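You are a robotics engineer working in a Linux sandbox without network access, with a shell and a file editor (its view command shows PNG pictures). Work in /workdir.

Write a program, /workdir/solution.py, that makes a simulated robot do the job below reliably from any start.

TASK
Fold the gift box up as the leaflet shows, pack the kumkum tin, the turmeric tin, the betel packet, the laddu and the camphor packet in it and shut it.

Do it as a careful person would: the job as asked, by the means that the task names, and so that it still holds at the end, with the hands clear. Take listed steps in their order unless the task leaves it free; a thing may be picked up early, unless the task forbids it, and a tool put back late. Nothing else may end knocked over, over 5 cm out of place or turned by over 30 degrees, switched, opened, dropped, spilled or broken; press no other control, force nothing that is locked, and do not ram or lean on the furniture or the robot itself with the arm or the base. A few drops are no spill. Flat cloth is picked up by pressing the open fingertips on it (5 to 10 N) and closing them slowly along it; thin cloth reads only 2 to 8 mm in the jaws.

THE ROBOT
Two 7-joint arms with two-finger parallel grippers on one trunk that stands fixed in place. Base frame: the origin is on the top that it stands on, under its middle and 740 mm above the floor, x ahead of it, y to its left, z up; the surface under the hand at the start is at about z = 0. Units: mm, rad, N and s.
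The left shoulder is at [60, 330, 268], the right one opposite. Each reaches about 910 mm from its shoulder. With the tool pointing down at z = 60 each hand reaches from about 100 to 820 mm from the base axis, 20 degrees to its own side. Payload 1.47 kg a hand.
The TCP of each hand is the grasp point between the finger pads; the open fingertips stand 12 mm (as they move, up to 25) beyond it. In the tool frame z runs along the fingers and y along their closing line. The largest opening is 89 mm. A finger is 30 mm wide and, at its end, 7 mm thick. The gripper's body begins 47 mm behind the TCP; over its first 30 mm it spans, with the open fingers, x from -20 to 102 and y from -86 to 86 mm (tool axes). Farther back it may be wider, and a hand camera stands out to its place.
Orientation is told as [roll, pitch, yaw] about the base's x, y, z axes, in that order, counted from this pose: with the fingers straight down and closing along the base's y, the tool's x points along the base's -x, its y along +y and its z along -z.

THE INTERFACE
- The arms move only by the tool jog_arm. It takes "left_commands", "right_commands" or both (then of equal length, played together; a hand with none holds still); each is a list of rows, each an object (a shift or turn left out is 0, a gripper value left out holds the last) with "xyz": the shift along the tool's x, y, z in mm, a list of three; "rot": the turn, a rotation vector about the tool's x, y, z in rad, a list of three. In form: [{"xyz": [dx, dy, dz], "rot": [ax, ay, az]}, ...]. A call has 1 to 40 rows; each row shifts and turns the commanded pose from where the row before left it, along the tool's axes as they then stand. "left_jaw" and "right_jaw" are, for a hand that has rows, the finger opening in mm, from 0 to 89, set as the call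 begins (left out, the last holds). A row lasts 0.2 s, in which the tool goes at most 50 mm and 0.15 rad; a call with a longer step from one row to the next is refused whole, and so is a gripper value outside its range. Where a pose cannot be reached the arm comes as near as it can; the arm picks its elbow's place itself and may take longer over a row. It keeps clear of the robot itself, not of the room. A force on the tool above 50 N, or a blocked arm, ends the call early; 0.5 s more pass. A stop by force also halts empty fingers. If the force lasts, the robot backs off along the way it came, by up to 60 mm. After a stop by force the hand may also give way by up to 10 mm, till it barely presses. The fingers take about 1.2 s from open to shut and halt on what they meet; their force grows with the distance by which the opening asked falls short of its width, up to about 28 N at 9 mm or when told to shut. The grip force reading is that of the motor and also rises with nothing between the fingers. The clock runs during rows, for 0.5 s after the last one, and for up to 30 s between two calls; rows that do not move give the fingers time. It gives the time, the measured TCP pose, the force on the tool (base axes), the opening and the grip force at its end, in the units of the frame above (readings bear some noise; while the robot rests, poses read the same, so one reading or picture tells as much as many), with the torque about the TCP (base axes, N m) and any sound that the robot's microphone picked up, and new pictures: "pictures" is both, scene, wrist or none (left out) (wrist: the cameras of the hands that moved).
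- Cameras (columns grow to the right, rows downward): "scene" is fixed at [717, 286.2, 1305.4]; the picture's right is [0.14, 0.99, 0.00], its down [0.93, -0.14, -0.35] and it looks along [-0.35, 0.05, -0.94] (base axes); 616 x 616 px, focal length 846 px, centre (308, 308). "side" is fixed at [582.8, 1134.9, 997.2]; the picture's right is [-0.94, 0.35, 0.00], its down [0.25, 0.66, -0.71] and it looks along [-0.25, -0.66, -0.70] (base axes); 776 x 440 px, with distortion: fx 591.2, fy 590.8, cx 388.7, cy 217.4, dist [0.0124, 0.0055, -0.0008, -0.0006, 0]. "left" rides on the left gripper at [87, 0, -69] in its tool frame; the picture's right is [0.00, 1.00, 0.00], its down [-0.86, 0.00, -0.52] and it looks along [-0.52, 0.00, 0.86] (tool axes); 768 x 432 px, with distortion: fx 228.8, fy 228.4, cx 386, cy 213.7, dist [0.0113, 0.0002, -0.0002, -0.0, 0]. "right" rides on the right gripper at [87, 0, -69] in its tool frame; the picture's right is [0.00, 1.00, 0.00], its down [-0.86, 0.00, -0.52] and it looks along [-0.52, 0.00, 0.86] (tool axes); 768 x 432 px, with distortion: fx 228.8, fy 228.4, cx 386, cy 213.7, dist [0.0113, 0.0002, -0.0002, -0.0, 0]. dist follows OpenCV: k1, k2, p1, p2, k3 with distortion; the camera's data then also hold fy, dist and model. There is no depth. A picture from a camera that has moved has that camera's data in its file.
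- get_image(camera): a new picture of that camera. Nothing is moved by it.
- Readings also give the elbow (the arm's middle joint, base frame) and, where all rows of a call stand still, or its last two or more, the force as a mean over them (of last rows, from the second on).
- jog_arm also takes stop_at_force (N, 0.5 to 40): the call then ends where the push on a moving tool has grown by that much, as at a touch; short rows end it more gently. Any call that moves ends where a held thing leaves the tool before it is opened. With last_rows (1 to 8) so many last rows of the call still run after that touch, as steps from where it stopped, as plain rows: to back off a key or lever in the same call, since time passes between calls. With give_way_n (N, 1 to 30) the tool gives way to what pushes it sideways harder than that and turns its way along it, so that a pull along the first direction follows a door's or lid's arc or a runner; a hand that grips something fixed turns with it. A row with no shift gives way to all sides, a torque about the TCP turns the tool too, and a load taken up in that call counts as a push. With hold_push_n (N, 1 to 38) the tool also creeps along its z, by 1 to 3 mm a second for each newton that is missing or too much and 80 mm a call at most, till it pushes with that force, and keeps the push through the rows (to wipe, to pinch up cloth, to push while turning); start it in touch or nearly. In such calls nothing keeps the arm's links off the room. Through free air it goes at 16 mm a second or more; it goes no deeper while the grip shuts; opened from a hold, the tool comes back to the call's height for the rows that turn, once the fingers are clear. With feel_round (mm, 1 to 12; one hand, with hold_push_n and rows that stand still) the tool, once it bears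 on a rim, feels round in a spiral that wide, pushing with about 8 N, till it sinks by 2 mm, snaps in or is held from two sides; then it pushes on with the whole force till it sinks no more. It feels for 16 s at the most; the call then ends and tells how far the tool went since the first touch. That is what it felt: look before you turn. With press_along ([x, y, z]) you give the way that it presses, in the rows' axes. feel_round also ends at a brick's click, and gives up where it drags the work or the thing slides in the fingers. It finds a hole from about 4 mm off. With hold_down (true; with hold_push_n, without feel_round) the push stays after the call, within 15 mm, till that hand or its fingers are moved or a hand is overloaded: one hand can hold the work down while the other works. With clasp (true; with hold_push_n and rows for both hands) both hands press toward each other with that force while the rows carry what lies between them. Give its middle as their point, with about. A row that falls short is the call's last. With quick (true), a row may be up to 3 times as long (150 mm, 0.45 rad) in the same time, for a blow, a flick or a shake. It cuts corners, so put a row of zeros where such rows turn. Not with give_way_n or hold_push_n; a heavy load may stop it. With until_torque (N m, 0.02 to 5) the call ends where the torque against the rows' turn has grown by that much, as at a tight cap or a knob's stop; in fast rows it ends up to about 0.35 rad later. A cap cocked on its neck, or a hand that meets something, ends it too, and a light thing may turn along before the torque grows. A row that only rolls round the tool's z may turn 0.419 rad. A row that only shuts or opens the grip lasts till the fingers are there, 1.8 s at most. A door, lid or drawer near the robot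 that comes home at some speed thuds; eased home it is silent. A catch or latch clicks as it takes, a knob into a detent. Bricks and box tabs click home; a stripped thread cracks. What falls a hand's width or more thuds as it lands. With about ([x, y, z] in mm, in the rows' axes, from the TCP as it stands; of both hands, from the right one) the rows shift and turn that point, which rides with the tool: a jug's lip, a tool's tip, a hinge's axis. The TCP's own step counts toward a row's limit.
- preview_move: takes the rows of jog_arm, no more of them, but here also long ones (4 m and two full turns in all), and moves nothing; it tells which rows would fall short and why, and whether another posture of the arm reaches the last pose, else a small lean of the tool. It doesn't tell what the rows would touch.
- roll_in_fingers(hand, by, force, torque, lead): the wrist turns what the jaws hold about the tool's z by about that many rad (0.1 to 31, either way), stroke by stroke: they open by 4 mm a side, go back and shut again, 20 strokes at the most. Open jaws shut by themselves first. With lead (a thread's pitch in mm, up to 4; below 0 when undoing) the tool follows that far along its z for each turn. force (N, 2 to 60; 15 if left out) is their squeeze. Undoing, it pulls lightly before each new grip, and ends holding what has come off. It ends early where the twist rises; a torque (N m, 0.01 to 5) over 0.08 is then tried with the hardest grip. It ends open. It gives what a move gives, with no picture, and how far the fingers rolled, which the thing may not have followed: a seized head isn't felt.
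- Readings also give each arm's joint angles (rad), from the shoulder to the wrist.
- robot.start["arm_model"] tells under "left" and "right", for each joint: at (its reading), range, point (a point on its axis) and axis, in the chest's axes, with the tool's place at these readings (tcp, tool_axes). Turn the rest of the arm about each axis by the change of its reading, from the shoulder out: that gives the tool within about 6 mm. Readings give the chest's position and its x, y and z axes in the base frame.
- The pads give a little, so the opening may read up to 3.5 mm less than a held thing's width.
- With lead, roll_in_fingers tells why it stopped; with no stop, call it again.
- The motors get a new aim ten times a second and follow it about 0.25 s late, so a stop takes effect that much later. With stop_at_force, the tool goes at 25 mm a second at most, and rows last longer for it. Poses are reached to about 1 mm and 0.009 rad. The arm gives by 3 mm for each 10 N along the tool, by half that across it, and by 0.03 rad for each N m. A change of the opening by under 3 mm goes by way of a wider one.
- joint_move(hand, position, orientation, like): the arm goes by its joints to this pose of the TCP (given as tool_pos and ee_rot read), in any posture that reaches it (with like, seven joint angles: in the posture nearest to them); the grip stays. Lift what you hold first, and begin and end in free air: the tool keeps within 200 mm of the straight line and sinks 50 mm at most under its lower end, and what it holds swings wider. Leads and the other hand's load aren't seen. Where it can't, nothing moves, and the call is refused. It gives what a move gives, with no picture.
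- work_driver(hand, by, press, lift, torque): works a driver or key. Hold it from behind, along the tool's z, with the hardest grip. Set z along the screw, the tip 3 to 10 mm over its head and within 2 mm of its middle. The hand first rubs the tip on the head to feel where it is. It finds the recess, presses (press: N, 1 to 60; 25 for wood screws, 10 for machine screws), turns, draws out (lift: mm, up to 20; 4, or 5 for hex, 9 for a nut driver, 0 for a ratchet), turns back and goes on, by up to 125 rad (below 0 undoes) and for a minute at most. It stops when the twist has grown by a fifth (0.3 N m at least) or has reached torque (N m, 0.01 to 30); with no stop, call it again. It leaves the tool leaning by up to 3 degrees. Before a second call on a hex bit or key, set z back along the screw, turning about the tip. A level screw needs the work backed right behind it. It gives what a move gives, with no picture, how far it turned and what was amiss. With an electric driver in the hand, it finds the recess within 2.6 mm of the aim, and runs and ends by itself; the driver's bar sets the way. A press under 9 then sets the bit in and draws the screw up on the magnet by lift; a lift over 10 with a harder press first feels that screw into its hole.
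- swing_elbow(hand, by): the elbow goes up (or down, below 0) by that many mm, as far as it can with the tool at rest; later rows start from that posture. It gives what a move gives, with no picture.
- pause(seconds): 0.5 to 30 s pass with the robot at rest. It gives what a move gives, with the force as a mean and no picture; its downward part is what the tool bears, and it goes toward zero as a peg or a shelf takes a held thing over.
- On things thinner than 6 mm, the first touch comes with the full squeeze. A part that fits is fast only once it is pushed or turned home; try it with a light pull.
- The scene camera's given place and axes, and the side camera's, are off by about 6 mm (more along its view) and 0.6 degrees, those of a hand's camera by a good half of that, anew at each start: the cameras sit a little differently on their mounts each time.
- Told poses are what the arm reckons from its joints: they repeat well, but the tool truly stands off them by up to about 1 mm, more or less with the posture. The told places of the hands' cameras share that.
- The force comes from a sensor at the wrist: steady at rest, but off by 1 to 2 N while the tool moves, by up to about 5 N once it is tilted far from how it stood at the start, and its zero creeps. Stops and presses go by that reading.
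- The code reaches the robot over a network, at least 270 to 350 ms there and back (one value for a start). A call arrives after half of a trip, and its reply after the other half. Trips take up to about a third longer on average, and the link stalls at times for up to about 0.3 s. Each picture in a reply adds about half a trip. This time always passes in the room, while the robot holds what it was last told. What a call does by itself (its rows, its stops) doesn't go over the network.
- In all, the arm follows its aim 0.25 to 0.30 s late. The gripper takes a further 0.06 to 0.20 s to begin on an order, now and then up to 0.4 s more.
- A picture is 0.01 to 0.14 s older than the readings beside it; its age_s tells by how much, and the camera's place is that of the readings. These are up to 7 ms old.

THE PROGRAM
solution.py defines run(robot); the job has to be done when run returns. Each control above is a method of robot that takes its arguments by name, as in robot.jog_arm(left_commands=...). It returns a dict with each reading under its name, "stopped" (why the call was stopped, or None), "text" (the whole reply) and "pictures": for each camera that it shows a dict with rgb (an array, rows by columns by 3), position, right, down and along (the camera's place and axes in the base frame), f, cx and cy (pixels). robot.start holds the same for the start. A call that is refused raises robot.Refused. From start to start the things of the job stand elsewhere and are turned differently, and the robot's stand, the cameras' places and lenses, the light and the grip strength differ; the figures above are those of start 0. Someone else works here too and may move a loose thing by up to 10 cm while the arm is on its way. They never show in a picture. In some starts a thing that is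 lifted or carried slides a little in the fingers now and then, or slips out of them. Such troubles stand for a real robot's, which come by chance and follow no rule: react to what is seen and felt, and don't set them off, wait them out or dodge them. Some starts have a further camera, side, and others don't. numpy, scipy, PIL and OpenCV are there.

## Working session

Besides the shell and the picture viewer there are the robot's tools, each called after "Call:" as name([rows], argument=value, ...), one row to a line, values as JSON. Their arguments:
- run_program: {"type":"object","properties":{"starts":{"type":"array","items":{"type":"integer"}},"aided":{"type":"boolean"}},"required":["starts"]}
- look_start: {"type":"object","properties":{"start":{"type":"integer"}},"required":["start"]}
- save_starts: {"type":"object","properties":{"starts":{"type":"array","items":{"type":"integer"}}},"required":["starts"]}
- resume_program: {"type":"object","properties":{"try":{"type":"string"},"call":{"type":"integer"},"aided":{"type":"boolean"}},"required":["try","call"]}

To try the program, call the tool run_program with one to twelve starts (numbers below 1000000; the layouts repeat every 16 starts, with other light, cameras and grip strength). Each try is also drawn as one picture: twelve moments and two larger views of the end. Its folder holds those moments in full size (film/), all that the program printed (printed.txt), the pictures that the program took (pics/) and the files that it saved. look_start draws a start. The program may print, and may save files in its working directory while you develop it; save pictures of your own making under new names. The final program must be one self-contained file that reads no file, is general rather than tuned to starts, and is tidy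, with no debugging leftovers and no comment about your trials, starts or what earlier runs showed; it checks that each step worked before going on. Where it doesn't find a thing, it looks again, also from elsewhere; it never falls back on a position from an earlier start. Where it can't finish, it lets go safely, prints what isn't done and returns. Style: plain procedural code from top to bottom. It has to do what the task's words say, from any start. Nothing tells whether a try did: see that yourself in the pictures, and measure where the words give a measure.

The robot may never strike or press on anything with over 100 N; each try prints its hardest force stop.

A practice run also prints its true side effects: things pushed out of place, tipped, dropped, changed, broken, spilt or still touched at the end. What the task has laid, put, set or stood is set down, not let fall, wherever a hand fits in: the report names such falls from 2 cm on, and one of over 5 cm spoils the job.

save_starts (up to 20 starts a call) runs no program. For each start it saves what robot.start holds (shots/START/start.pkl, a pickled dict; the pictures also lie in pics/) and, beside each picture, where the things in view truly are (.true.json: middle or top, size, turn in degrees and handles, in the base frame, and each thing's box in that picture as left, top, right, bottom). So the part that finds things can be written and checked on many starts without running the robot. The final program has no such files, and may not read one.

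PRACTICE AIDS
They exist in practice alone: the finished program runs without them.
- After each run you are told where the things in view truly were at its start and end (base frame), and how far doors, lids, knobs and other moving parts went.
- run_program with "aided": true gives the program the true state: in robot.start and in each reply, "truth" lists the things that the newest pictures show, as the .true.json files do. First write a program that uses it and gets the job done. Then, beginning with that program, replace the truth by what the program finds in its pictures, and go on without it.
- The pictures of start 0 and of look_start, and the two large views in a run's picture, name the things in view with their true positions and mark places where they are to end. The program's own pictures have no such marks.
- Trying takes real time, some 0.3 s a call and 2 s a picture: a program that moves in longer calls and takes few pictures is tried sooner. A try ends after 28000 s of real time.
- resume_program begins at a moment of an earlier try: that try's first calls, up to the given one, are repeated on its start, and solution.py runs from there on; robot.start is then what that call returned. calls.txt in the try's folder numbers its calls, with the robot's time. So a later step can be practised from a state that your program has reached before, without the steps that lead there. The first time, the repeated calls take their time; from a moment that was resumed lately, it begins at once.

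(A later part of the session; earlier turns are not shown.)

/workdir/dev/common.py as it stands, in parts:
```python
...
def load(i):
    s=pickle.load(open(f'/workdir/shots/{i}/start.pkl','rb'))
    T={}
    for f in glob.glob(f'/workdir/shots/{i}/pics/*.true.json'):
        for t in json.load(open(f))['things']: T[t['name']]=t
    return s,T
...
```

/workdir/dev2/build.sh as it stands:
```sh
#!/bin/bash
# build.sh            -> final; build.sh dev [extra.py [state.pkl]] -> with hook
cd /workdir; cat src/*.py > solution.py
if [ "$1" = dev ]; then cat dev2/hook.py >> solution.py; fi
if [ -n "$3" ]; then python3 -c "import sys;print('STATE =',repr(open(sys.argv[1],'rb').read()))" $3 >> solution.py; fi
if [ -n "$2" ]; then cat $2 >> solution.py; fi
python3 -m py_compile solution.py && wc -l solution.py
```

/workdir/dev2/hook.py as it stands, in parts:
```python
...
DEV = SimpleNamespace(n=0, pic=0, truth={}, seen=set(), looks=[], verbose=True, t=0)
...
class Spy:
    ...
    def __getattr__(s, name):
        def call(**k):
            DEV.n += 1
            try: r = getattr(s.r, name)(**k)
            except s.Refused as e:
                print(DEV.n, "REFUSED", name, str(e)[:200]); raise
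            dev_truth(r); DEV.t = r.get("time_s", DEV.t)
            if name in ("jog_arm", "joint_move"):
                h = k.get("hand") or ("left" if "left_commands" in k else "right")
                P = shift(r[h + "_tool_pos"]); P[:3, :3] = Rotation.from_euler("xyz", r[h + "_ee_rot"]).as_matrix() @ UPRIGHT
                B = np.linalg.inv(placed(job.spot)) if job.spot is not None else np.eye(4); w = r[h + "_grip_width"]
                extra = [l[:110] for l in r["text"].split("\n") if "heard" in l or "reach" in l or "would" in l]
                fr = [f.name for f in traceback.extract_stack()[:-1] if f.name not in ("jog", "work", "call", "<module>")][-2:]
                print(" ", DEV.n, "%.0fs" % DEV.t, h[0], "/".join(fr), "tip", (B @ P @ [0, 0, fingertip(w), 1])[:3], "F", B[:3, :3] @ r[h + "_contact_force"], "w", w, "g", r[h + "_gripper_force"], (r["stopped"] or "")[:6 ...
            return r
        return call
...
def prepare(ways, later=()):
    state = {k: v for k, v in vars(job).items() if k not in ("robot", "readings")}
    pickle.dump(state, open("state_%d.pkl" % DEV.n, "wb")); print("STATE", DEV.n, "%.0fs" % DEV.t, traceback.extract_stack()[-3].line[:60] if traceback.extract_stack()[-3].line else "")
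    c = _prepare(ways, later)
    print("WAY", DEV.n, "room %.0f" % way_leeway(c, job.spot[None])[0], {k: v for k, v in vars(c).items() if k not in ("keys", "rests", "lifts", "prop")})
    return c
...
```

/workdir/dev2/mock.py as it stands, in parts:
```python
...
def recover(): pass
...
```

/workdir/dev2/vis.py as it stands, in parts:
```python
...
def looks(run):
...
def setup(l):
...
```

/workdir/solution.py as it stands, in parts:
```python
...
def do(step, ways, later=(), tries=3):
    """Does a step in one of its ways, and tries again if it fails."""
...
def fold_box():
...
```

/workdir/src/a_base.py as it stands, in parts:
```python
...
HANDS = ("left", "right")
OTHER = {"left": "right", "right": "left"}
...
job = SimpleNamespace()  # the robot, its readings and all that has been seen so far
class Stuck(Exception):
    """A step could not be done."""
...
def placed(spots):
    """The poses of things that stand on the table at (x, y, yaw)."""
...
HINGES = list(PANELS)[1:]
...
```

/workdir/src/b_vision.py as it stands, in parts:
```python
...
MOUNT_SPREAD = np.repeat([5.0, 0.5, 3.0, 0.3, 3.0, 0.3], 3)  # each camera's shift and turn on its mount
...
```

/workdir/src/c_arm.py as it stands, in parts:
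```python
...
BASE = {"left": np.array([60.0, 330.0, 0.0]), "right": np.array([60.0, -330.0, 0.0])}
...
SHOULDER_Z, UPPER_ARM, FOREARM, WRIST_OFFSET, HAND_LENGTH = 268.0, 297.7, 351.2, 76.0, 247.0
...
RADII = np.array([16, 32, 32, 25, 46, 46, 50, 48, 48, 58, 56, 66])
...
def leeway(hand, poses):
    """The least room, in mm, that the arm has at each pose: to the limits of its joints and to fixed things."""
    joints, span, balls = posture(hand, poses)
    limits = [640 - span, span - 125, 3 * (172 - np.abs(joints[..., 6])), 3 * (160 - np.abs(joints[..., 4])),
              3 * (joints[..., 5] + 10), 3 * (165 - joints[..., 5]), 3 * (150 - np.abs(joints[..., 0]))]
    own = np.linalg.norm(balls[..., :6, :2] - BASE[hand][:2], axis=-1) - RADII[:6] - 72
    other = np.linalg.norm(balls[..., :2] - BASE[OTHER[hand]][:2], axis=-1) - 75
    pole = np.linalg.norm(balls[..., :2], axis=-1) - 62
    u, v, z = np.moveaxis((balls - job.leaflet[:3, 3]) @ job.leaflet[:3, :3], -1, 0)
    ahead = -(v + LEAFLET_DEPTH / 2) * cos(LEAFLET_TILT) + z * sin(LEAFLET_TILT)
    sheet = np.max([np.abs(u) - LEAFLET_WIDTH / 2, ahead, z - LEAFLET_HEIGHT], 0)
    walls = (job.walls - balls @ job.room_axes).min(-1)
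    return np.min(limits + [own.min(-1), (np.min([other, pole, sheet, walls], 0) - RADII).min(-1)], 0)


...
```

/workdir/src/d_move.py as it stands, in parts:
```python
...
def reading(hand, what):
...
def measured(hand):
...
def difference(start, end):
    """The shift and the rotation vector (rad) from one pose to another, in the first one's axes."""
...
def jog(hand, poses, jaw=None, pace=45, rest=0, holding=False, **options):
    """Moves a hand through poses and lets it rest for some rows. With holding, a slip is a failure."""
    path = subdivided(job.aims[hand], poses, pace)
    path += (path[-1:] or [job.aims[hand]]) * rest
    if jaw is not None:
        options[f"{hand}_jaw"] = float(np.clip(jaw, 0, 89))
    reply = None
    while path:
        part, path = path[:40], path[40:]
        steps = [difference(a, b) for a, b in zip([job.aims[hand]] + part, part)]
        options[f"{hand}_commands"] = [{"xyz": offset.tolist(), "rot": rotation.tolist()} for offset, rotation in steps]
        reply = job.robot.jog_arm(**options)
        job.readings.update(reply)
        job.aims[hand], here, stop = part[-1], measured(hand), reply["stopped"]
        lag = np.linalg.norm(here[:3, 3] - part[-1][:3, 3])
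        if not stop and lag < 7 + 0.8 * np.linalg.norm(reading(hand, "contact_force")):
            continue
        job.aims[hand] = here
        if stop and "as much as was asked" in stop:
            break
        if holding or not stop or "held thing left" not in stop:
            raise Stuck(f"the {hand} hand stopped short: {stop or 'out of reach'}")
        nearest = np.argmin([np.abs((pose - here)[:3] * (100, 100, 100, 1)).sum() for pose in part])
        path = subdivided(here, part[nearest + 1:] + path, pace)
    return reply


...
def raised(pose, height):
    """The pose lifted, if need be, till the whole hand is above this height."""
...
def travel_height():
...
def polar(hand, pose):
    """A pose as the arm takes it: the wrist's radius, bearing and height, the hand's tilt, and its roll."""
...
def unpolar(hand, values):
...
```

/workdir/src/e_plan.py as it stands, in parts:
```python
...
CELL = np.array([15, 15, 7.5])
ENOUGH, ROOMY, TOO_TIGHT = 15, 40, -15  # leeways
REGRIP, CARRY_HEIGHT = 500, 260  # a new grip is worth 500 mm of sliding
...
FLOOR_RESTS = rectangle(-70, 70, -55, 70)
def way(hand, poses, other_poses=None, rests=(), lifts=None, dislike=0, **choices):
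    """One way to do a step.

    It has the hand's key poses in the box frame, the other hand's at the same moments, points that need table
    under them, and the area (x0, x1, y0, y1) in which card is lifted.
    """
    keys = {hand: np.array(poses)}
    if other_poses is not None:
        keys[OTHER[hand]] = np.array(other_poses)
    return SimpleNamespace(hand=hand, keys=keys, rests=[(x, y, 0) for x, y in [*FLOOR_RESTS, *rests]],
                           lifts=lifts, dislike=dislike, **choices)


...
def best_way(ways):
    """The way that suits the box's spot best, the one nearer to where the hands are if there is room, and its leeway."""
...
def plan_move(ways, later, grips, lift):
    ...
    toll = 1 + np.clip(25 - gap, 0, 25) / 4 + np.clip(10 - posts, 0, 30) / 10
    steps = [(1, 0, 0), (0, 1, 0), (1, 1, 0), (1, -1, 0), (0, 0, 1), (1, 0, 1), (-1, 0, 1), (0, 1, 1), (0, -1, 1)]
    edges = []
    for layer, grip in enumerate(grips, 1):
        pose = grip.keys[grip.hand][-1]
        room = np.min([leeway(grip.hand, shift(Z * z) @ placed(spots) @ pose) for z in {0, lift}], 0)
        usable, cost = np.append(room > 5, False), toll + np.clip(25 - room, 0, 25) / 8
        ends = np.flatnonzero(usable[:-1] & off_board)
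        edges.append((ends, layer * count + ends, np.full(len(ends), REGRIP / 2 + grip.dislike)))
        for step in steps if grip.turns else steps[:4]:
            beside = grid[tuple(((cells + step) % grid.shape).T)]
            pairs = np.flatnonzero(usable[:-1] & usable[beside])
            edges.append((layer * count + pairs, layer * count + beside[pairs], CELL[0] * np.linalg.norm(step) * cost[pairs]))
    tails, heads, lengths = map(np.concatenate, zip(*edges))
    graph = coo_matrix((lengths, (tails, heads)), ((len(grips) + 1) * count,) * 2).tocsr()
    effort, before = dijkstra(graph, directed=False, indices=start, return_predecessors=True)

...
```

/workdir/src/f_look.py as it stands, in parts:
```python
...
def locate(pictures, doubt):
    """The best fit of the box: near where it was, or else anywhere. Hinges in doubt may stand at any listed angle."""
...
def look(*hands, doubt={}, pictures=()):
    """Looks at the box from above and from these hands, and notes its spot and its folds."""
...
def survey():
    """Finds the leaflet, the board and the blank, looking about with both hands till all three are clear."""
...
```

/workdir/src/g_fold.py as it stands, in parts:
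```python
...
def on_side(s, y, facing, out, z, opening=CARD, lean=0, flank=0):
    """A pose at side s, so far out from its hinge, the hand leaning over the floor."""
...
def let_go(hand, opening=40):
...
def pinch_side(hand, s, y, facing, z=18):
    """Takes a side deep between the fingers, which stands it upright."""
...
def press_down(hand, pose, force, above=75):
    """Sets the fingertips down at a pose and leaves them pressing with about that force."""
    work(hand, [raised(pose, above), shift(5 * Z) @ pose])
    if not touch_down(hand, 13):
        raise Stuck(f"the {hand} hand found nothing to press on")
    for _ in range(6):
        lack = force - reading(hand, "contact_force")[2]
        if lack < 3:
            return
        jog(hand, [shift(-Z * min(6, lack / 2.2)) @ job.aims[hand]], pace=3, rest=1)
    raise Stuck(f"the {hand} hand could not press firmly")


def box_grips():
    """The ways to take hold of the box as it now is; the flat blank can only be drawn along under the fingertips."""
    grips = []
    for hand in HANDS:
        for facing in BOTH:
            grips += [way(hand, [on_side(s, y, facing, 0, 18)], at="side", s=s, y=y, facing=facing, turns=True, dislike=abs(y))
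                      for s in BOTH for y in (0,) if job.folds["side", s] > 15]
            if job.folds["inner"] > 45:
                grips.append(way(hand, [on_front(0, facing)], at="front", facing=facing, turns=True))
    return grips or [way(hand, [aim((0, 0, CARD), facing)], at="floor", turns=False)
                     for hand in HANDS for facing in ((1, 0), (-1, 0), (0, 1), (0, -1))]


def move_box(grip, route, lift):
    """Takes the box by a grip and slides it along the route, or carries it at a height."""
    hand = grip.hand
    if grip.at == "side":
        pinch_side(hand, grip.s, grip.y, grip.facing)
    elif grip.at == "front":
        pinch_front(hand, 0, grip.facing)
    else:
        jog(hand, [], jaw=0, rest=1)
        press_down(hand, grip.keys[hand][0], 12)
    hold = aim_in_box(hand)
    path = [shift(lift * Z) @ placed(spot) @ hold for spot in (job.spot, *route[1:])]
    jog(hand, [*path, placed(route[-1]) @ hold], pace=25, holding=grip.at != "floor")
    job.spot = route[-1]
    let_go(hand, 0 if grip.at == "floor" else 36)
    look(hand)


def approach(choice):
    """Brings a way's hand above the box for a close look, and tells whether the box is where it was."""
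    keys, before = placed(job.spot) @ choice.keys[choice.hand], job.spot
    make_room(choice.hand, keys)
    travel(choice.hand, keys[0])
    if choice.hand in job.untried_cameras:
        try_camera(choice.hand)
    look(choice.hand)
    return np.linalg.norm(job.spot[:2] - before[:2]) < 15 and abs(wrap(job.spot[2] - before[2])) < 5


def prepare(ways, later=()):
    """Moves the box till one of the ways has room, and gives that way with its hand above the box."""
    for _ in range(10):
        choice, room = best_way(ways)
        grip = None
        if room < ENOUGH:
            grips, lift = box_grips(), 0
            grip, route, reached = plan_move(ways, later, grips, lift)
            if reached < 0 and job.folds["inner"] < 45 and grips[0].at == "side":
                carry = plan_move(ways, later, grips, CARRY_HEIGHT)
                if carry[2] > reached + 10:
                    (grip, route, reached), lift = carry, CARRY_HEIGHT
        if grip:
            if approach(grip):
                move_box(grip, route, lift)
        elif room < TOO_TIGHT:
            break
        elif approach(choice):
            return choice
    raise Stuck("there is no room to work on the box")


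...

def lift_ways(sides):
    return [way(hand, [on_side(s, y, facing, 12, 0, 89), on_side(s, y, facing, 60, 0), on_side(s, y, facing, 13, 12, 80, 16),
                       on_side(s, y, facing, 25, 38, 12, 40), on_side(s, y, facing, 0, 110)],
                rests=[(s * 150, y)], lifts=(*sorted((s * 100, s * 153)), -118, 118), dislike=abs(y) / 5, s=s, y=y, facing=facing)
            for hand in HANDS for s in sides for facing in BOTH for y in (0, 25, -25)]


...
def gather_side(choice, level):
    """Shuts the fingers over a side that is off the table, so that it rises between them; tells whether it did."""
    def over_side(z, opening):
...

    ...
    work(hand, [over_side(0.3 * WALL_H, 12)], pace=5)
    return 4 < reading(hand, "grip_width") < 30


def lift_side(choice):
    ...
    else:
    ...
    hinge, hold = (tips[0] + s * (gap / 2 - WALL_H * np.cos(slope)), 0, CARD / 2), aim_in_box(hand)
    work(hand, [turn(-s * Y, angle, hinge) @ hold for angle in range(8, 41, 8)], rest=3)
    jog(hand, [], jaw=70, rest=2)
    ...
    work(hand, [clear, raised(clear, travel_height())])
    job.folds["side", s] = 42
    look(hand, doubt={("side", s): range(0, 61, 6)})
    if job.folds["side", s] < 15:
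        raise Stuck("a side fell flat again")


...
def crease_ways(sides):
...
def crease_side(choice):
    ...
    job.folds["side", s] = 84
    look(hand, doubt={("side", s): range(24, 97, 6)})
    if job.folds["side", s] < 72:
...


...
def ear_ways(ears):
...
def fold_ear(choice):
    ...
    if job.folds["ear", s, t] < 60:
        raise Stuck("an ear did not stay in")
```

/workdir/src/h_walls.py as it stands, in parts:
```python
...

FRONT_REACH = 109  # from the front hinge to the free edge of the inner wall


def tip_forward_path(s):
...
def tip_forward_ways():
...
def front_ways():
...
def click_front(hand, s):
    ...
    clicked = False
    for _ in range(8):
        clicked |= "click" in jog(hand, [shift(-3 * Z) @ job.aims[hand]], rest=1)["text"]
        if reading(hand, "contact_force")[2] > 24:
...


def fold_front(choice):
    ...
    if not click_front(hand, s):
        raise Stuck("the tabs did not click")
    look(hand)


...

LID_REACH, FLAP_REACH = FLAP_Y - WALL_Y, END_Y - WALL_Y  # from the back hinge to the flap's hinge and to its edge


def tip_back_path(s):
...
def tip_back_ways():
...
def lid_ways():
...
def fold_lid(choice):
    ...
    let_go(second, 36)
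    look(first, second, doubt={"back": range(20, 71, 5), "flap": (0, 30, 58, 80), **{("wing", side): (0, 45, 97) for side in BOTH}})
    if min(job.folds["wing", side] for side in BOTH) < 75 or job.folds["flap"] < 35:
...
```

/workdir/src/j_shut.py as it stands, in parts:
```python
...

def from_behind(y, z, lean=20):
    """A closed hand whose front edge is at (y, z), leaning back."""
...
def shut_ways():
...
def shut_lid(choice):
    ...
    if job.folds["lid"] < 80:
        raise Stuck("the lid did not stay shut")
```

```bash
cd /workdir; cat dev2/vis.py; cat > dev2/an2.py <<'E'
exec(open('dev2/vis.py').read())
for run in ('079_start6','079_start12'):
    for l in looks(run)[2:9]:
        pics=setup(l)
        for doubt in ({("side",-1): range(0,61,6)},):
            fit=locate(pics,doubt)
            print(run,l['n'],'true',l['truth'][1].get(("side",-1)),'est %.1f share %.2f'%(fit.folds["side",-1],fit.share), 'doubt %.1f'%fit.doubt[3+HINGES.index(("side",-1))])
E
python3 dev2/an2.py
```

```text
import sys,time,pickle,glob
exec(''.join(open(f).read() for f in sorted(glob.glob('/workdir/src/*.py'))))
np.set_printoptions(precision=1,suppress=True,linewidth=220)
def short(n): return n[:2] if isinstance(n, str) else n[0][0] + "".join("+" if v > 0 else "-" for v in n[1:])
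def looks(run):
    L=pickle.load(open(glob.glob('/workdir/runs/%s*/looks.pkl'%run)[0],'rb'))
    return {l['n']:l for l in L}
def setup(l):
    job.spot,job.folds,job.mounts,job.mount_weight=l['spot'],dict(l['folds']),l['mounts'],l['weight']
    return [prepared(p['name'],dict(p,rgb=cv2.imdecode(p['rgb'],1))) for p in l['pictures']]
def overlay(p,spot,folds,mounts=None,crop=True,H=430):
    im=cv2.resize(p['rgb'][...,::-1].copy(),None,fx=2,fy=2,interpolation=cv2.INTER_CUBIC); Q=[]
    for c in panel_corners(folds):
        q=project(p,carried(placed(spot),c),mounts)*2+0.5; Q.append(q); cv2.polylines(im,[np.int32(np.clip(q,-9999,9999)*8)],1,(255,0,0),1,cv2.LINE_AA,3)
    if crop:
        Q=np.concatenate(Q); a=np.int32(np.maximum(Q.min(0)-40,0)); b=np.int32(Q.max(0)+40); im=im[a[1]:b[1],a[0]:b[0]]
    return cv2.resize(im,(int(im.shape[1]*H/im.shape[0]),H),interpolation=cv2.INTER_AREA)
def sheet(rows,name='/tmp/o.png'):
    rows=[np.hstack(r) for r in rows]; W=max(r.shape[1] for r in rows)
    cv2.imwrite(name,np.vstack([np.pad(r,((0,0),(0,W-r.shape[1]),(0,0))) for r in rows]))
def err(spot,ts): return np.append((spot[:2]-ts[:2])@placed(ts)[:2,:2],wrap(spot[2]-ts[2]))Traceback (most recent call last):
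  File "/workdir/dev2/an2.py", line 3, in <module>
    for l in looks(run)[2:9]:
             ~~~~~~~~~~^^^^^
KeyError: slice(2, 9, None)
```

```bash
cd /workdir; sed -i 's/looks(run)\[2:9\]/list(looks(run).values())[2:9]/' dev2/an2.py; python3 dev2/an2.py
```

```text
079_start6 10 true 0.0 est 0.0 share 0.94 doubt 1.0
079_start6 22 true 6.0 est 17.1 share 0.82 doubt 3.9
079_start6 33 true 12.0 est 15.3 share 0.87 doubt 2.6
079_start6 44 true 16.1 est 30.7 share 0.86 doubt 4.4
079_start6 56 true 53.7 est 56.3 share 0.94 doubt 1.3
079_start6 66 true 53.7 est 55.0 share 0.92 doubt 1.4
079_start6 77 true 53.7 est 54.2 share 0.88 doubt 1.6
079_start12 11 true 0.0 est -0.1 share 0.87 doubt 1.0
079_start12 21 true 2.5 est 0.0 share 0.80 doubt 0.9
079_start12 31 true 6.1 est 49.0 share 0.87 doubt 3.6
079_start12 41 true 9.7 est 13.1 share 0.76 doubt 5.8
079_start12 51 true 11.2 est 4.0 share 0.81 doubt 2.3
```

```bash
cd /workdir; python3 - <<'E'
import json,cv2,numpy as np,glob
tiles=[]
for s in (1,3,4,7,9,13,18,21):
    best=None
    for cam in ('scene','left','right'):
        f=glob.glob(f'shots/{s}/pics/*_{cam}.true.json')
        if not f: continue
        t=json.load(open(f[0])); t=t['things'] if isinstance(t,dict) else t
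        b=[x for x in t if 'board' in x['name']]
        if not b: continue
        if s==1 and cam=='scene': print([ {k:v for k,v in x.items()} for x in t if 'tin' in x['name'] or 'packet' in x['name'] or 'laddu' in x['name']])
        bb=[v for k,v in b[0].items() if 'box' in k or 'picture' in k][0]
        bb=list(bb.values())[0] if isinstance(bb,dict) else bb
        im=cv2.imread(f[0].replace('.true.json','.png'))
        l,tp,r,bt=[int(v) for v in bb]; a=(r-l)*(bt-tp)
        if best is None or a>best[0]: best=(a,im[max(tp-8,0):bt+8,max(l-8,0):r+8])
    c=best[1]; k=330/max(c.shape[:2]); c=cv2.resize(c,None,fx=k,fy=k,interpolation=cv2.INTER_CUBIC)
    tiles.append(np.pad(c,((0,331-c.shape[0]),(0,331-c.shape[1]),(0,0))))
cv2.imwrite('/tmp/o.png',np.vstack([np.hstack(tiles[:4]),np.hstack(tiles[4:])]))
E
```

```text
[{'name': 'kumkum tin', 'centre': [552.0, 585.0, 19.0], 'size': [37.0, 37.0, 20.0], 'yaw': 152.0, 'tilt': 0, 'foot_top_z': [9.0, 29.0], 'box': [511, 498, 542, 529]}, {'name': 'turmeric tin', 'centre': [471.0, 602.0, 19.0], 'size': [37.0, 37.0, 20.0], 'yaw': 156.0, 'tilt': 0, 'foot_top_z': [9.0, 29.0], 'box': [507, 438, 538, 467]}, {'name': 'betel packet', 'centre': [507.0, 435.0, 19.0], 'size': [48.0, 34.0, 20.0], 'yaw': 164.0, 'tilt': 0, 'foot_top_z': [9.0, 29.0], 'box': [395, 476, 424, 518]}, {'name': 'laddu', 'centre': [490.0, 521.0, 24.0], 'size': [37.0, 36.0, 30.0], 'yaw': 160.0, 'tilt': 0, 'foot_top_z': [9.0, 39.0], 'box': [455, 460, 483, 488]}, {'name': 'camphor packet', 'centre': [423.0, 458.0, 19.0], 'size': [46.0, 32.0, 20.0], 'yaw': 168.0, 'tilt': 0, 'foot_top_z': [9.0, 29.0], 'box': [400, 416, 425, 452]}]Traceback (most recent call last):
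  File "<stdin>", line 12, in <module>
IndexError: list index out of range
```

View /tmp/o.png

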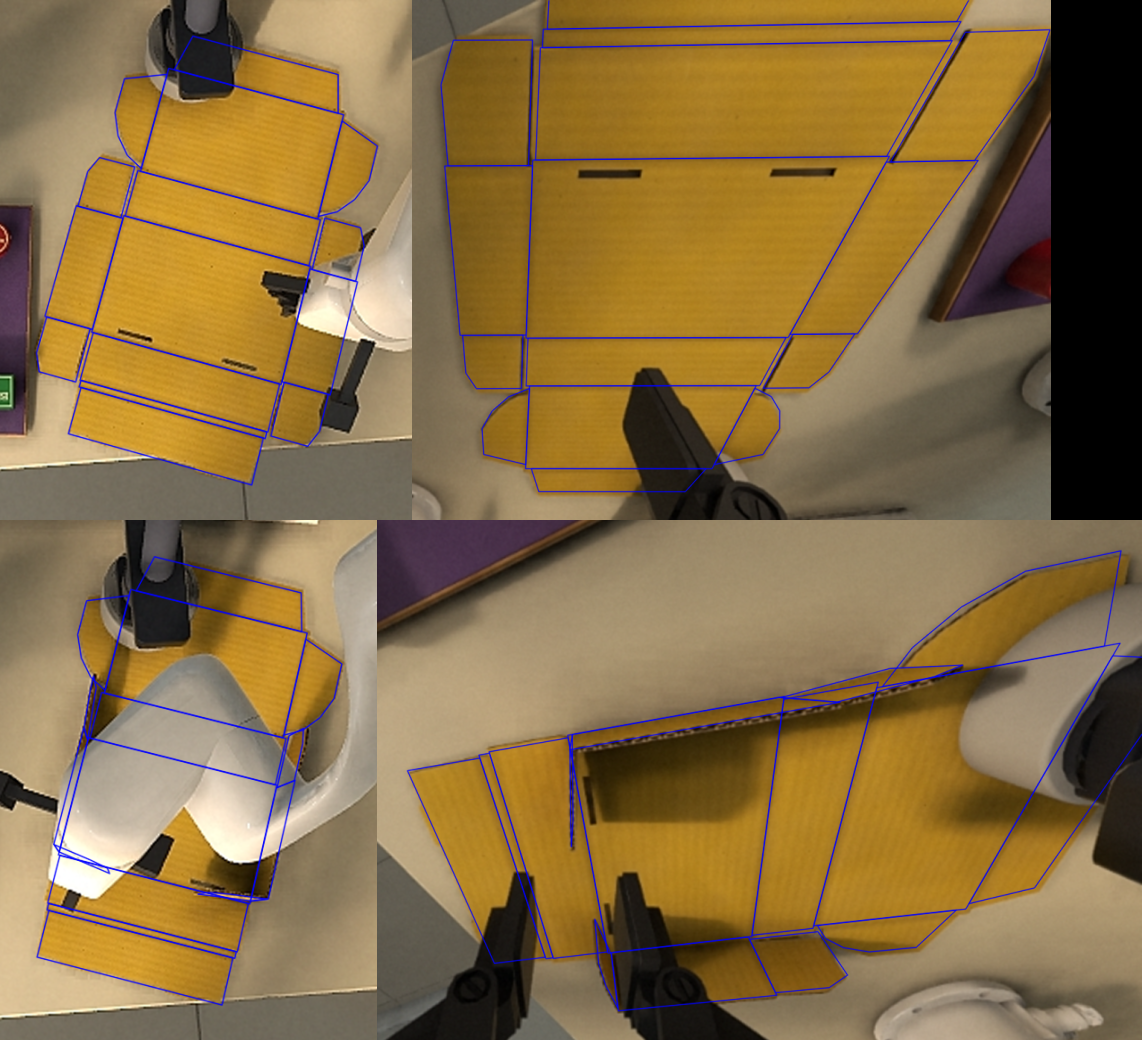

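```bash
cd /workdir; python3 - <<'E'
import json,cv2,numpy as np,glob
tiles=[]
for s in (1,3,4,7,9,13,18,21):
    best=None
    for cam in ('scene','left','right'):
        f=glob.glob(f'shots/{s}/pics/*_{cam}.true.json')
        if not f: continue
        t=json.load(open(f[0])); t=t['things'] if isinstance(t,dict) else t
        b=np.array([x['box'] for x in t if ('tin' in x['name'] or 'packet' in x['name'] or 'laddu' in x['name']) and 'box' in x])
        if len(b)<3: continue
        im=cv2.imread(f[0].replace('.true.json','.png'))
        l,tp=b[:,:2].min(0); r,bt=b[:,2:].max(0); a=(r-l)*(bt-tp)
        if best is None or a>best[0]: best=(a,im[max(tp-18,0):bt+18,max(l-18,0):r+18])
    if best is None: continue
    c=best[1]; k=300/max(c.shape[:2]); c=cv2.resize(c,None,fx=k,fy=k,interpolation=cv2.INTER_CUBIC)
    tiles.append(np.pad(c,((0,301-c.shape[0]),(0,301-c.shape[1]),(0,0))))
tiles+= [tiles[0]*0]*(8-len(tiles))
cv2.imwrite('/tmp/o.png',np.vstack([np.hstack(tiles[:4]),np.hstack(tiles[4:])]))
E
```

```text
(no output)
```

View /tmp/o.png

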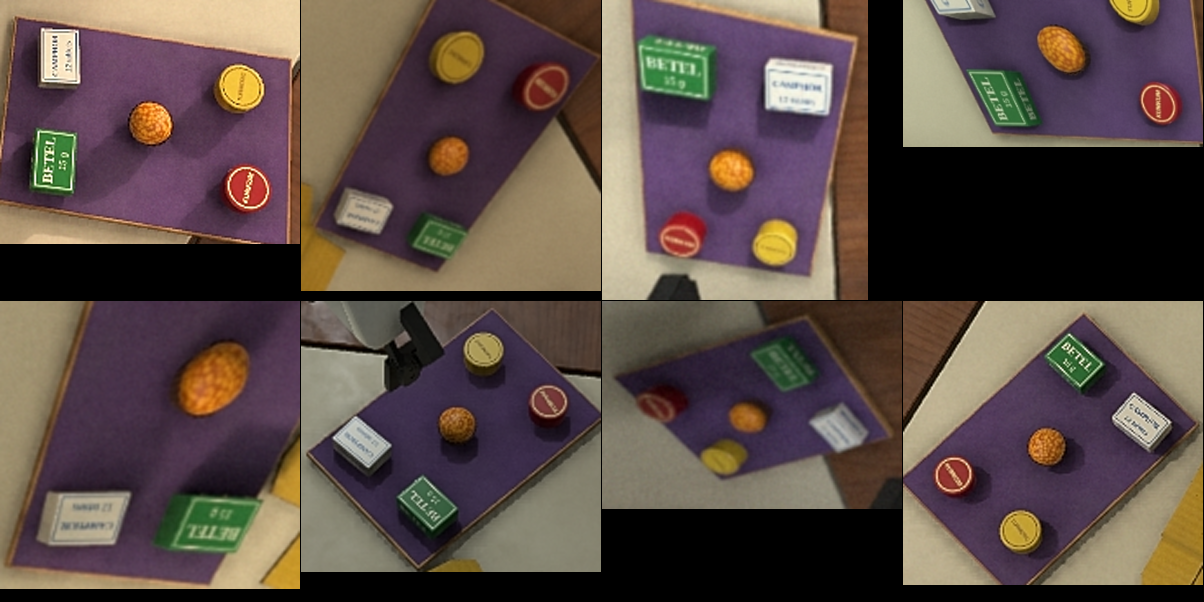

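```bash
cd /workdir; python3 - <<'E'
import re
def sub(f,a,b,n=1):
    s=open('src/'+f).read(); assert s.count(a)>=1,(f,a); open('src/'+f,'w').write(s.replace(a,b))
open('dev2/sub.py','w').write('''def sub(f,a,b):
    s=open('/workdir/src/'+f).read(); assert s.count(a)==1,(f,a,s.count(a)); open('/workdir/src/'+f,'w').write(s.replace(a,b))
''')
sub('c_arm.py','span - 125,','span - 145,')
sub('c_arm.py','- RADII[:6] - 72','- RADII[:6] - 86')
sub('c_arm.py','''    pole = np''','''    shoulder = np.linalg.norm(balls - BASE[OTHER[hand]] - SHOULDER_Z * Z, axis=-1) - 122
    pole = np''')
sub('c_arm.py','np.min([other, pole, sheet, walls], 0)','np.min([other, shoulder, pole, sheet, walls], 0)')
sub('d_move.py','''        job.aims[hand], here, stop = part[-1], measured(hand), reply["stopped"]
        lag = np.linalg.norm(here[:3, 3] - part[-1][:3, 3])
        if not stop and lag < 7 + 0.8 * np.linalg.norm(reading(hand, "contact_force")):
            continue
        job.aims[hand] = here
        if stop and''','''        here, stop, force = measured(hand), reply["stopped"], np.linalg.norm(reading(hand, "contact_force"))
        lag, twist = map(np.linalg.norm, difference(here, part[-1]))
        short = "out of reach" in reply["text"] and (lag > 7 + 0.8 * force or twist > 0.2)
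        drifted = force < 2 and (lag > 2.5 or twist > 0.03)
        job.aims[hand] = here if stop or short or drifted else part[-1]
        if not stop and not short:
            continue
        if stop and''')
sub('g_fold.py','''on_side(s, y, facing, 25, 38, 12, 40), on_side''','''on_side(s, y, facing, 14, 32, 12, 32), on_side''')
sub('g_fold.py','for angle in range(8, 41, 8)]','for angle in range(8, 33, 8)]')
sub('g_fold.py','return 4 < reading(hand, "grip_width") < 30','return 1 < reading(hand, "grip_width") < 30')
sub('g_fold.py','''    for _ in range(6):
        level, held''','''    for _ in range(8):
        level, held''')
sub('g_fold.py','''    job.folds["side", s] = 42
    look(hand, doubt={("side", s): range(0, 61, 6)})
''','''    job.folds["side", s] = 42
    look(hand, doubt=SIDE_DOUBT)
''')
sub('g_fold.py','''    look(hand, doubt={("side", s): range(24, 97, 6)})''','''    look(hand, doubt=SIDE_DOUBT)''')
sub('g_fold.py','''def lift_ways(sides):''','''SIDE_DOUBT = {("side", s): range(0, 97, 6) for s in BOTH}


def lift_ways(sides):''')
sub('e_plan.py','''    return SimpleNamespace(hand=hand, keys=keys, rests=[(x, y, 0) for x, y in [*FLOOR_RESTS, *rests]],
                           lifts=lifts, dislike=dislike, **choices)''','''    name = (hand, keys[hand][0].tobytes(), len(poses))
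    return SimpleNamespace(hand=hand, keys=keys, rests=[(x, y, 0) for x, y in [*FLOOR_RESTS, *rests]], lifts=lifts,
                           name=name, dislike=dislike + SETBACK * job.setbacks.count(name), **choices)''')
sub('e_plan.py','ENOUGH, ROOMY, TOO_TIGHT = 15, 40, -15  # leeways','ENOUGH, ROOMY, TOO_TIGHT = 10, 35, -25  # leeways\nSETBACK = 12  # the leeway that a way loses each time it fails')
sub('e_plan.py','REGRIP / 2 + grip.dislike','REGRIP / 2 + 20 * grip.dislike')
sub('g_fold.py','''    for _ in range(10):
        choice, room = best_way(ways)''','''    for _ in range(10):
        choice, room = best_way(ways)''')
sub('g_fold.py','''    keys, before = placed(job.spot) @ choice.keys[choice.hand], job.spot
''','''    keys, before, job.way = placed(job.spot) @ choice.keys[choice.hand], job.spot, choice
''')
sub('g_fold.py','''way(hand, [on_side(s, y, facing, 0, 18)], at="side", s=s, y=y, facing=facing, turns=True, dislike=abs(y))
                      for s in BOTH for y in (0,) if''','''way(hand, [on_side(s, 0, facing, 0, 18)], at="side", s=s, facing=facing, turns=True)
                      for s in BOTH if''')
sub('g_fold.py','pinch_side(hand, grip.s, grip.y, grip.facing)','pinch_side(hand, grip.s, 0, grip.facing)')
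E
cat > src/z_run.py <<'E'
# ---------------------------------------------------------------- the job

def next_step():
    """By what has been seen: the step that is due, its ways, the ways of the steps to come, and the hinges it turns."""
    folds = job.folds
    flat = [s for s in BOTH if folds["side", s] < 15]
    low = [s for s in BOTH if 15 <= folds["side", s] < 72]
    ears = [name for name in HINGES if name[0] == "ear" and folds[name] < 60]
    if low:
        return crease_side, crease_ways(low), [lift_ways([s]) for s in flat] + [front_ways()], SIDE_DOUBT
    if flat:
        return lift_side, lift_ways(flat), [crease_ways([s]) for s in flat] + [front_ways()] * (len(flat) == 1), SIDE_DOUBT
    if ears:
        return fold_ear, ear_ways(ears), [ear_ways([ear]) for ear in ears] + [front_ways()], dict.fromkeys(ears, (0, 30, 83))
    if folds["front"] < 16:
        return tip_forward, tip_forward_ways(), [front_ways()], {"front": range(0, 41, 4)}
    if "front" not in job.done:
        return fold_front, front_ways(), [], FRONT_DOUBT
    if folds["back"] < 9:
        return tip_back, tip_back_ways(), [lid_ways()], {"back": range(0, 31, 3)}
    if "wings" not in job.done:
        return fold_lid, lid_ways(), [shut_ways()], LID_DOUBT
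    if "lid" not in job.done:
        return shut_lid, shut_ways(), [], SHUT_DOUBT
    return None


def free_hands():
    """Opens what the hands hold and lifts them; where the arm cannot go straight up, it goes up and outward."""
    for hand in HANDS:
        job.aims[hand], width = measured(hand), reading(hand, "grip_width")
        if raised(job.aims[hand], travel_height() - 10)[2, 3] == job.aims[hand][2, 3]:
            continue
        try:
            let_go(hand, width + 25 if width > 0.5 else 0)
        except Stuck:
            radius, bearing, *_, roll = polar(hand, job.aims[hand])
            upright = unpolar(hand, (np.clip(radius, 280, 550), bearing, HAND_LENGTH, 0, 0, np.clip(roll, -150, 150)))
            jog(hand, [raised(upright, travel_height())])


def do_steps():
    """Does one step after another. After a failure it frees the hands, looks how things stand and goes on from there."""
    while step := next_step():
        action, ways, later, doubt = step
        try:
            action(prepare(ways, later))
        except Stuck as trouble:
            job.setbacks.append(job.way and job.way.name)
            if len(job.setbacks) > MOST_SETBACKS:
                raise
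            print(f"Trying again, as {trouble}.")
            free_hands()
            look(*HANDS, doubt=doubt)


def run(robot):
    job.robot, job.readings = robot, dict(robot.start)
    job.aims = {hand: measured(hand) for hand in HANDS}
    job.mounts, job.mount_weight, job.untried_cameras = np.zeros(len(MOUNT_SPREAD)), np.diag(MOUNT_SPREAD ** -2.0), set(HANDS)
    job.spot, job.folds, job.done = None, dict.fromkeys(HINGES, 0.0), set()
    job.way, job.setbacks = None, []
    try:
        survey()
        do_steps()
    except Stuck as trouble:
        print(f"Not done: {trouble}.")
        free_hands()
E
python3 - <<'E'
exec(open('/workdir/dev2/sub.py').read())
sub('z_run.py','def next_step():','MOST_SETBACKS = 3\n\n\ndef next_step():')
sub('h_walls.py','''free edge of the inner wall
''','''free edge of the inner wall
FRONT_DOUBT = {"front": range(0, 91, 6), "top": range(0, 91, 15), "inner": range(0, 91, 15)}
''')
sub('h_walls.py','''        raise Stuck("the tabs did not click")
''','''        raise Stuck("the tabs did not click")
    job.done.add("front")
''')
sub('h_walls.py','''and to its edge
''','''and to its edge
LID_DOUBT = {"back": range(10, 71, 5), "flap": (0, 30, 58, 80), **{("wing", s): (0, 45, 97) for s in BOTH}}
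''')
sub('h_walls.py','''doubt={"back": range(20, 71, 5), "flap": (0, 30, 58, 80), **{("wing", side): (0, 45, 97) for side in BOTH}})''','doubt=LID_DOUBT)')
sub('h_walls.py','''did not stay in")
''','''did not stay in")
    job.done.add("wings")
''')
sub('j_shut.py','def from_behind(','SHUT_DOUBT = {"back": range(30, 91, 5), "lid": range(0, 91, 5)}\n\n\ndef from_behind(')
sub('j_shut.py','''did not stay shut")
''','''did not stay shut")
    job.done.add("lid")
''')
E
cat dev2/mock.py
```

```text
import sys,time,pickle,glob
exec(''.join(open(f).read() for f in sorted(glob.glob('src/*.py')))+open('dev2/draw.py').read())
np.set_printoptions(precision=0,suppress=True,linewidth=200)
M=pickle.load(open('dev/layouts.pkl','rb'))
log=[]
def approach(c):
    job.aims[c.hand]=raised(placed(job.spot)@c.keys[c.hand][0],110); return True
def move_box(g,route,lift):
    log.append('%s(%s%s n%d>%s)'%('CARRY' if lift else 'move',g.hand[0],g.at[:2],len(route),np.array([*route[-1][:2],wrap(route[-1][2])]))); job.spot=route[-1]
    if g.at=='side': job.folds['side',g.s]=max(job.folds['side',g.s],50)
def mk(name,upd):
    def f(c):
        log.append('%s:%s%.0f'%(name,c.hand[0],way_leeway(c,job.spot[None])[0])); job.folds.update(upd(c)); shots.append((job.spot,dict(job.folds),name))
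        if name=='ear':
            b=placed(job.spot)@turn(Z,c.s*c.t*7,(c.s*SIDE_X,c.t*61,0)); job.spot=np.array([*b[:2,3],heading(b[:3,0])])
    return f
lift_side=mk('lift',lambda c:{('side',c.s):28}); crease_side=mk('crease',lambda c:{('side',c.s):85}); fold_ear=mk('ear',lambda c:{('ear',c.s,c.t):83})
tip_forward=mk('tipf',lambda c:{'front':24}); fold_front=mk('FRONT',lambda c:dict(front=90,top=90,inner=90)); tip_back=mk('tipb',lambda c:{'back':15})
fold_lid=mk('LID',lambda c:{'back':37,'lid':8,'flap':58,('wing',1):97,('wing',-1):97}); shut_lid=mk('SHUT',lambda c:{})
def recover(): pass
for i in map(int,sys.argv[1:]):
    m=M[i]; map_room(m['leaflet'],m['bearing'],m['board'],m['box']); t=time.time(); log=[]; shots=[]
    job.spot,job.folds=m['box'].copy(),dict.fromkeys(HINGES,0.); job.aims={h:unpolar(h,(300,0,570,0,0,0)) for h in HANDS}
    try: fold_box(); do(shut_lid,shut_ways(),tries=1)
    except Stuck as e: log.append('STUCK %s'%e)
    print(i,'t%.0f'%(time.time()-t),' '.join(log),flush=True)
```

```bash
cd /workdir; python3 - <<'E'
s=open('dev2/mock.py').read()
s=s.replace("        if name=='ear':","        job.done|={'FRONT':{'front'},'LID':{'wings'},'SHUT':{'lid'}}.get(name,set())\n        if name=='ear':")
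s=s.replace("def recover(): pass","def free_hands(): raise Stuck('no room')")
s=s.replace("    try: fold_box(); do(shut_lid,shut_ways(),tries=1)","    job.done,job.setbacks,job.way=set(),[],None\n    try: do_steps()")
open('dev2/mock.py','w').write(s)
s=open('dev2/hook.py').read()
s=s.replace('''traceback.extract_stack()[-3].line[:60] if traceback.extract_stack()[-3].line else "")''','''next_step()[0].__name__)''')
s=s.replace('''("keys", "rests", "lifts", "prop")''','''("keys", "rests", "lifts", "prop", "name")''')
s=s.replace('''(r["stopped"] or "")[:60], *extra)''','''(r["stopped"] or "")[:60], *extra)
                DEV.last = r''')
open('dev2/hook.py','w').write(s)
E
dev2/build.sh dev; (python3 dev2/mock.py 0 1 2 3 4 5 6 7 > /tmp/m1.txt 2>&1 &); python3 dev2/mock.py 8 9 10 11 12 13 14 15 > /tmp/m2.txt 2>&1; sleep 20; cat /tmp/m1.txt /tmp/m2.txt
```

```text
1560 solution.py
0 t19 lift:r-5 crease:r13 move(rsi n25>[205. 180.  56.]) lift:r31 crease:r32 ear:r52 ear:r27 move(rsi n12>[200.  90. -20.]) ear:l76 move(rsi n5>[219.  46. -35.]) ear:r25 move(rsi n9>[221. 116. -12.]) tipf:r3 move(rsi n3>[206.  86. -20.]) FRONT:r6 tipb:l37 move(rfr n4>[221.  56. -20.]) LID:l0 move(rfr n6>[266. 101. -42.]) SHUT:l33
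1 t12 lift:l38 crease:l51 lift:l48 crease:l26 ear:l41 ear:r56 move(rsi n18>[263. 154. -37.]) ear:r33 move(rsi n5>[277. 155. -38.]) ear:r25 tipf:l25 FRONT:r21 tipb:l55 move(rfr n6>[264. 105. -22.]) LID:r14 move(rfr n6>[279. 165.  -7.]) SHUT:l33
2 t13 move(rfl n6>[162.   1. -82.]) lift:l24 crease:r13 move(lsi n17>[282. -89.   0.]) lift:r26 crease:r40 ear:r44 ear:l41 ear:r46 ear:l15 tipf:r31 move(rsi n6>[ 222. -104.   38.]) FRONT:l29 move(rsi n10>[ 327. -119.   60.]) tipb:l28 LID:r18 move(rsi n8>[ 297. -119.    8.]) SHUT:l36
3 t37 lift:r109 move(rsi n9>[ 413. -698.  -56.]) crease:r37 lift:r43 move(rsi n2>[ 413. -683.  -63.]) crease:r38 ear:r52 ear:r45 ear:r48 ear:r34 move(rsi n4>[ 460. -637.  -63.]) tipf:r40 CARRY(rsi n48>[ 325.  -37. -108.]) FRONT:l53 tipb:l50 move(rfr n5>[325. -67. -78.]) LID:l25 move(rfr n11>[310. -67.  -3.]) SHUT:l43
4 t19 move(rfl n9>[172. 124. 166.]) lift:r35 crease:l34 move(rsi n23>[ 322. -146. -112.]) lift:l34 crease:l44 ear:r49 ear:r79 ear:l10 move(lsi n4>[ 333. -202. -112.]) ear:l42 tipf:l32 FRONT:l40 tipb:r50 move(rfr n25>[ 385. -220.   61.]) LID:r33 move(rsi n8>[ 385. -265.    8.]) SHUT:l40
5 t16 lift:l3 move(rsi n8>[ 302. -132.   90.]) crease:l40 lift:l42 crease:l42 ear:r42 ear:l22 ear:l17 ear:r21 move(rsi n17>[ 272.  -39. -158.]) tipf:l35 FRONT:l26 move(rfr n3>[ 242.  -24. -158.]) tipb:r25 LID:r12 move(rfr n3>[ 257.  -24. -172.]) SHUT:r40
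6 t17 lift:l39 crease:l73 lift:l19 crease:l33 ear:l52 ear:l98 ear:l41 ear:l27 tipf:l37 CARRY(lsi n37>[ 304.  -45. -120.]) FRONT:l34 move(rfr n9>[ 259.   75. -142.]) tipb:l31 LID:r29 move(rfr n6>[ 259.   -0. -127.]) SHUT:r37
Trying again, as there is no room to work on the box.
8 t4 lift:r-4 STUCK no room
9 t14 lift:l88 crease:l63 lift:l14 crease:l33 ear:l112 ear:l50 ear:r32 move(rsi n6>[325.   2.  54.]) ear:r36 move(rsi n12>[315.  33. -28.]) tipf:r37 FRONT:r26 move(rfr n4>[285. -12. -20.]) tipb:r37 LID:l18 SHUT:l31
10 t27 lift:r74 move(rsi n3>[ 484. -618.  -44.]) crease:r35 lift:r40 move(rsi n2>[ 484. -618.  -52.]) crease:r39 ear:r73 ear:r90 ear:r50 ear:r76 tipf:r14 CARRY(rsi n51>[275.  58. -60.]) FRONT:r35 move(rfr n5>[260.  13. -90.]) tipb:r48 LID:l26 move(rfr n12>[ 335.   88. -164.]) SHUT:r39
11 t14 lift:l33 move(rsi n6>[201. 106. 142.]) crease:l29 move(rsi n6>[276. 106. 112.]) lift:r13 crease:r24 ear:l24 ear:r12 move(rsi n3>[270. 114. 127.]) ear:r37 ear:r52 move(rsi n25>[251. 113. -53.]) tipf:r34 FRONT:r27 move(rsi n8>[161.  38. -45.]) tipb:l28 move(rsi n6>[236.  68. -38.]) LID:r-1 SHUT:l26
12 t16 lift:l37 move(lsi n13>[321. 536. 176.]) crease:l33 lift:l17 crease:l35 ear:l44 ear:l46 ear:l46 move(lsi n5>[342. 566. 147.]) ear:l36 tipf:l13 move(lsi n27>[341. 220. 124.]) FRONT:l30 tipb:l59 move(rfr n2>[356. 220. 132.]) LID:l27 move(rsi n7>[326. 280. 176.]) SHUT:r42
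13 t13 lift:l35 crease:l40 lift:l52 crease:l54 ear:l36 ear:l34 move(lsi n8>[290. 327.  28.]) ear:l41 move(lsi n7>[258. 290.  79.]) move(rsi n7>[258. 230. 124.]) ear:r64 move(rsi n4>[273. 230. 140.]) tipf:l41 move(rsi n8>[243. 125. 140.]) FRONT:r24 move(rfr n8>[333. 230. 132.]) tipb:l31 LID:l7 move(lfr n8>[303. 320. 178.]) SHUT:r32
14 t14 lift:r61 crease:r54 lift:l18 crease:l29 ear:r41 ear:l97 ear:l56 move(rsi n9>[ 336. -120.   88.]) ear:l37 move(rsi n17>[ 303.  -99. -158.]) tipf:l37 FRONT:l26 move(rfr n7>[ 258.   -9. -158.]) tipb:l43 LID:r21 move(rfr n2>[ 273.   -9. -166.]) SHUT:r41
15 t16 lift:r38 crease:r17 lift:r32 crease:r45 ear:r45 ear:l32 move(rsi n10>[ 338. -145.   67.]) ear:r50 ear:l38 move(rsi n14>[332. -18. -30.]) tipf:r39 FRONT:r23 move(rfr n5>[272. -48. -30.]) tipb:l41 LID:l28 move(rfr n4>[302. -33. -16.]) SHUT:l37
```

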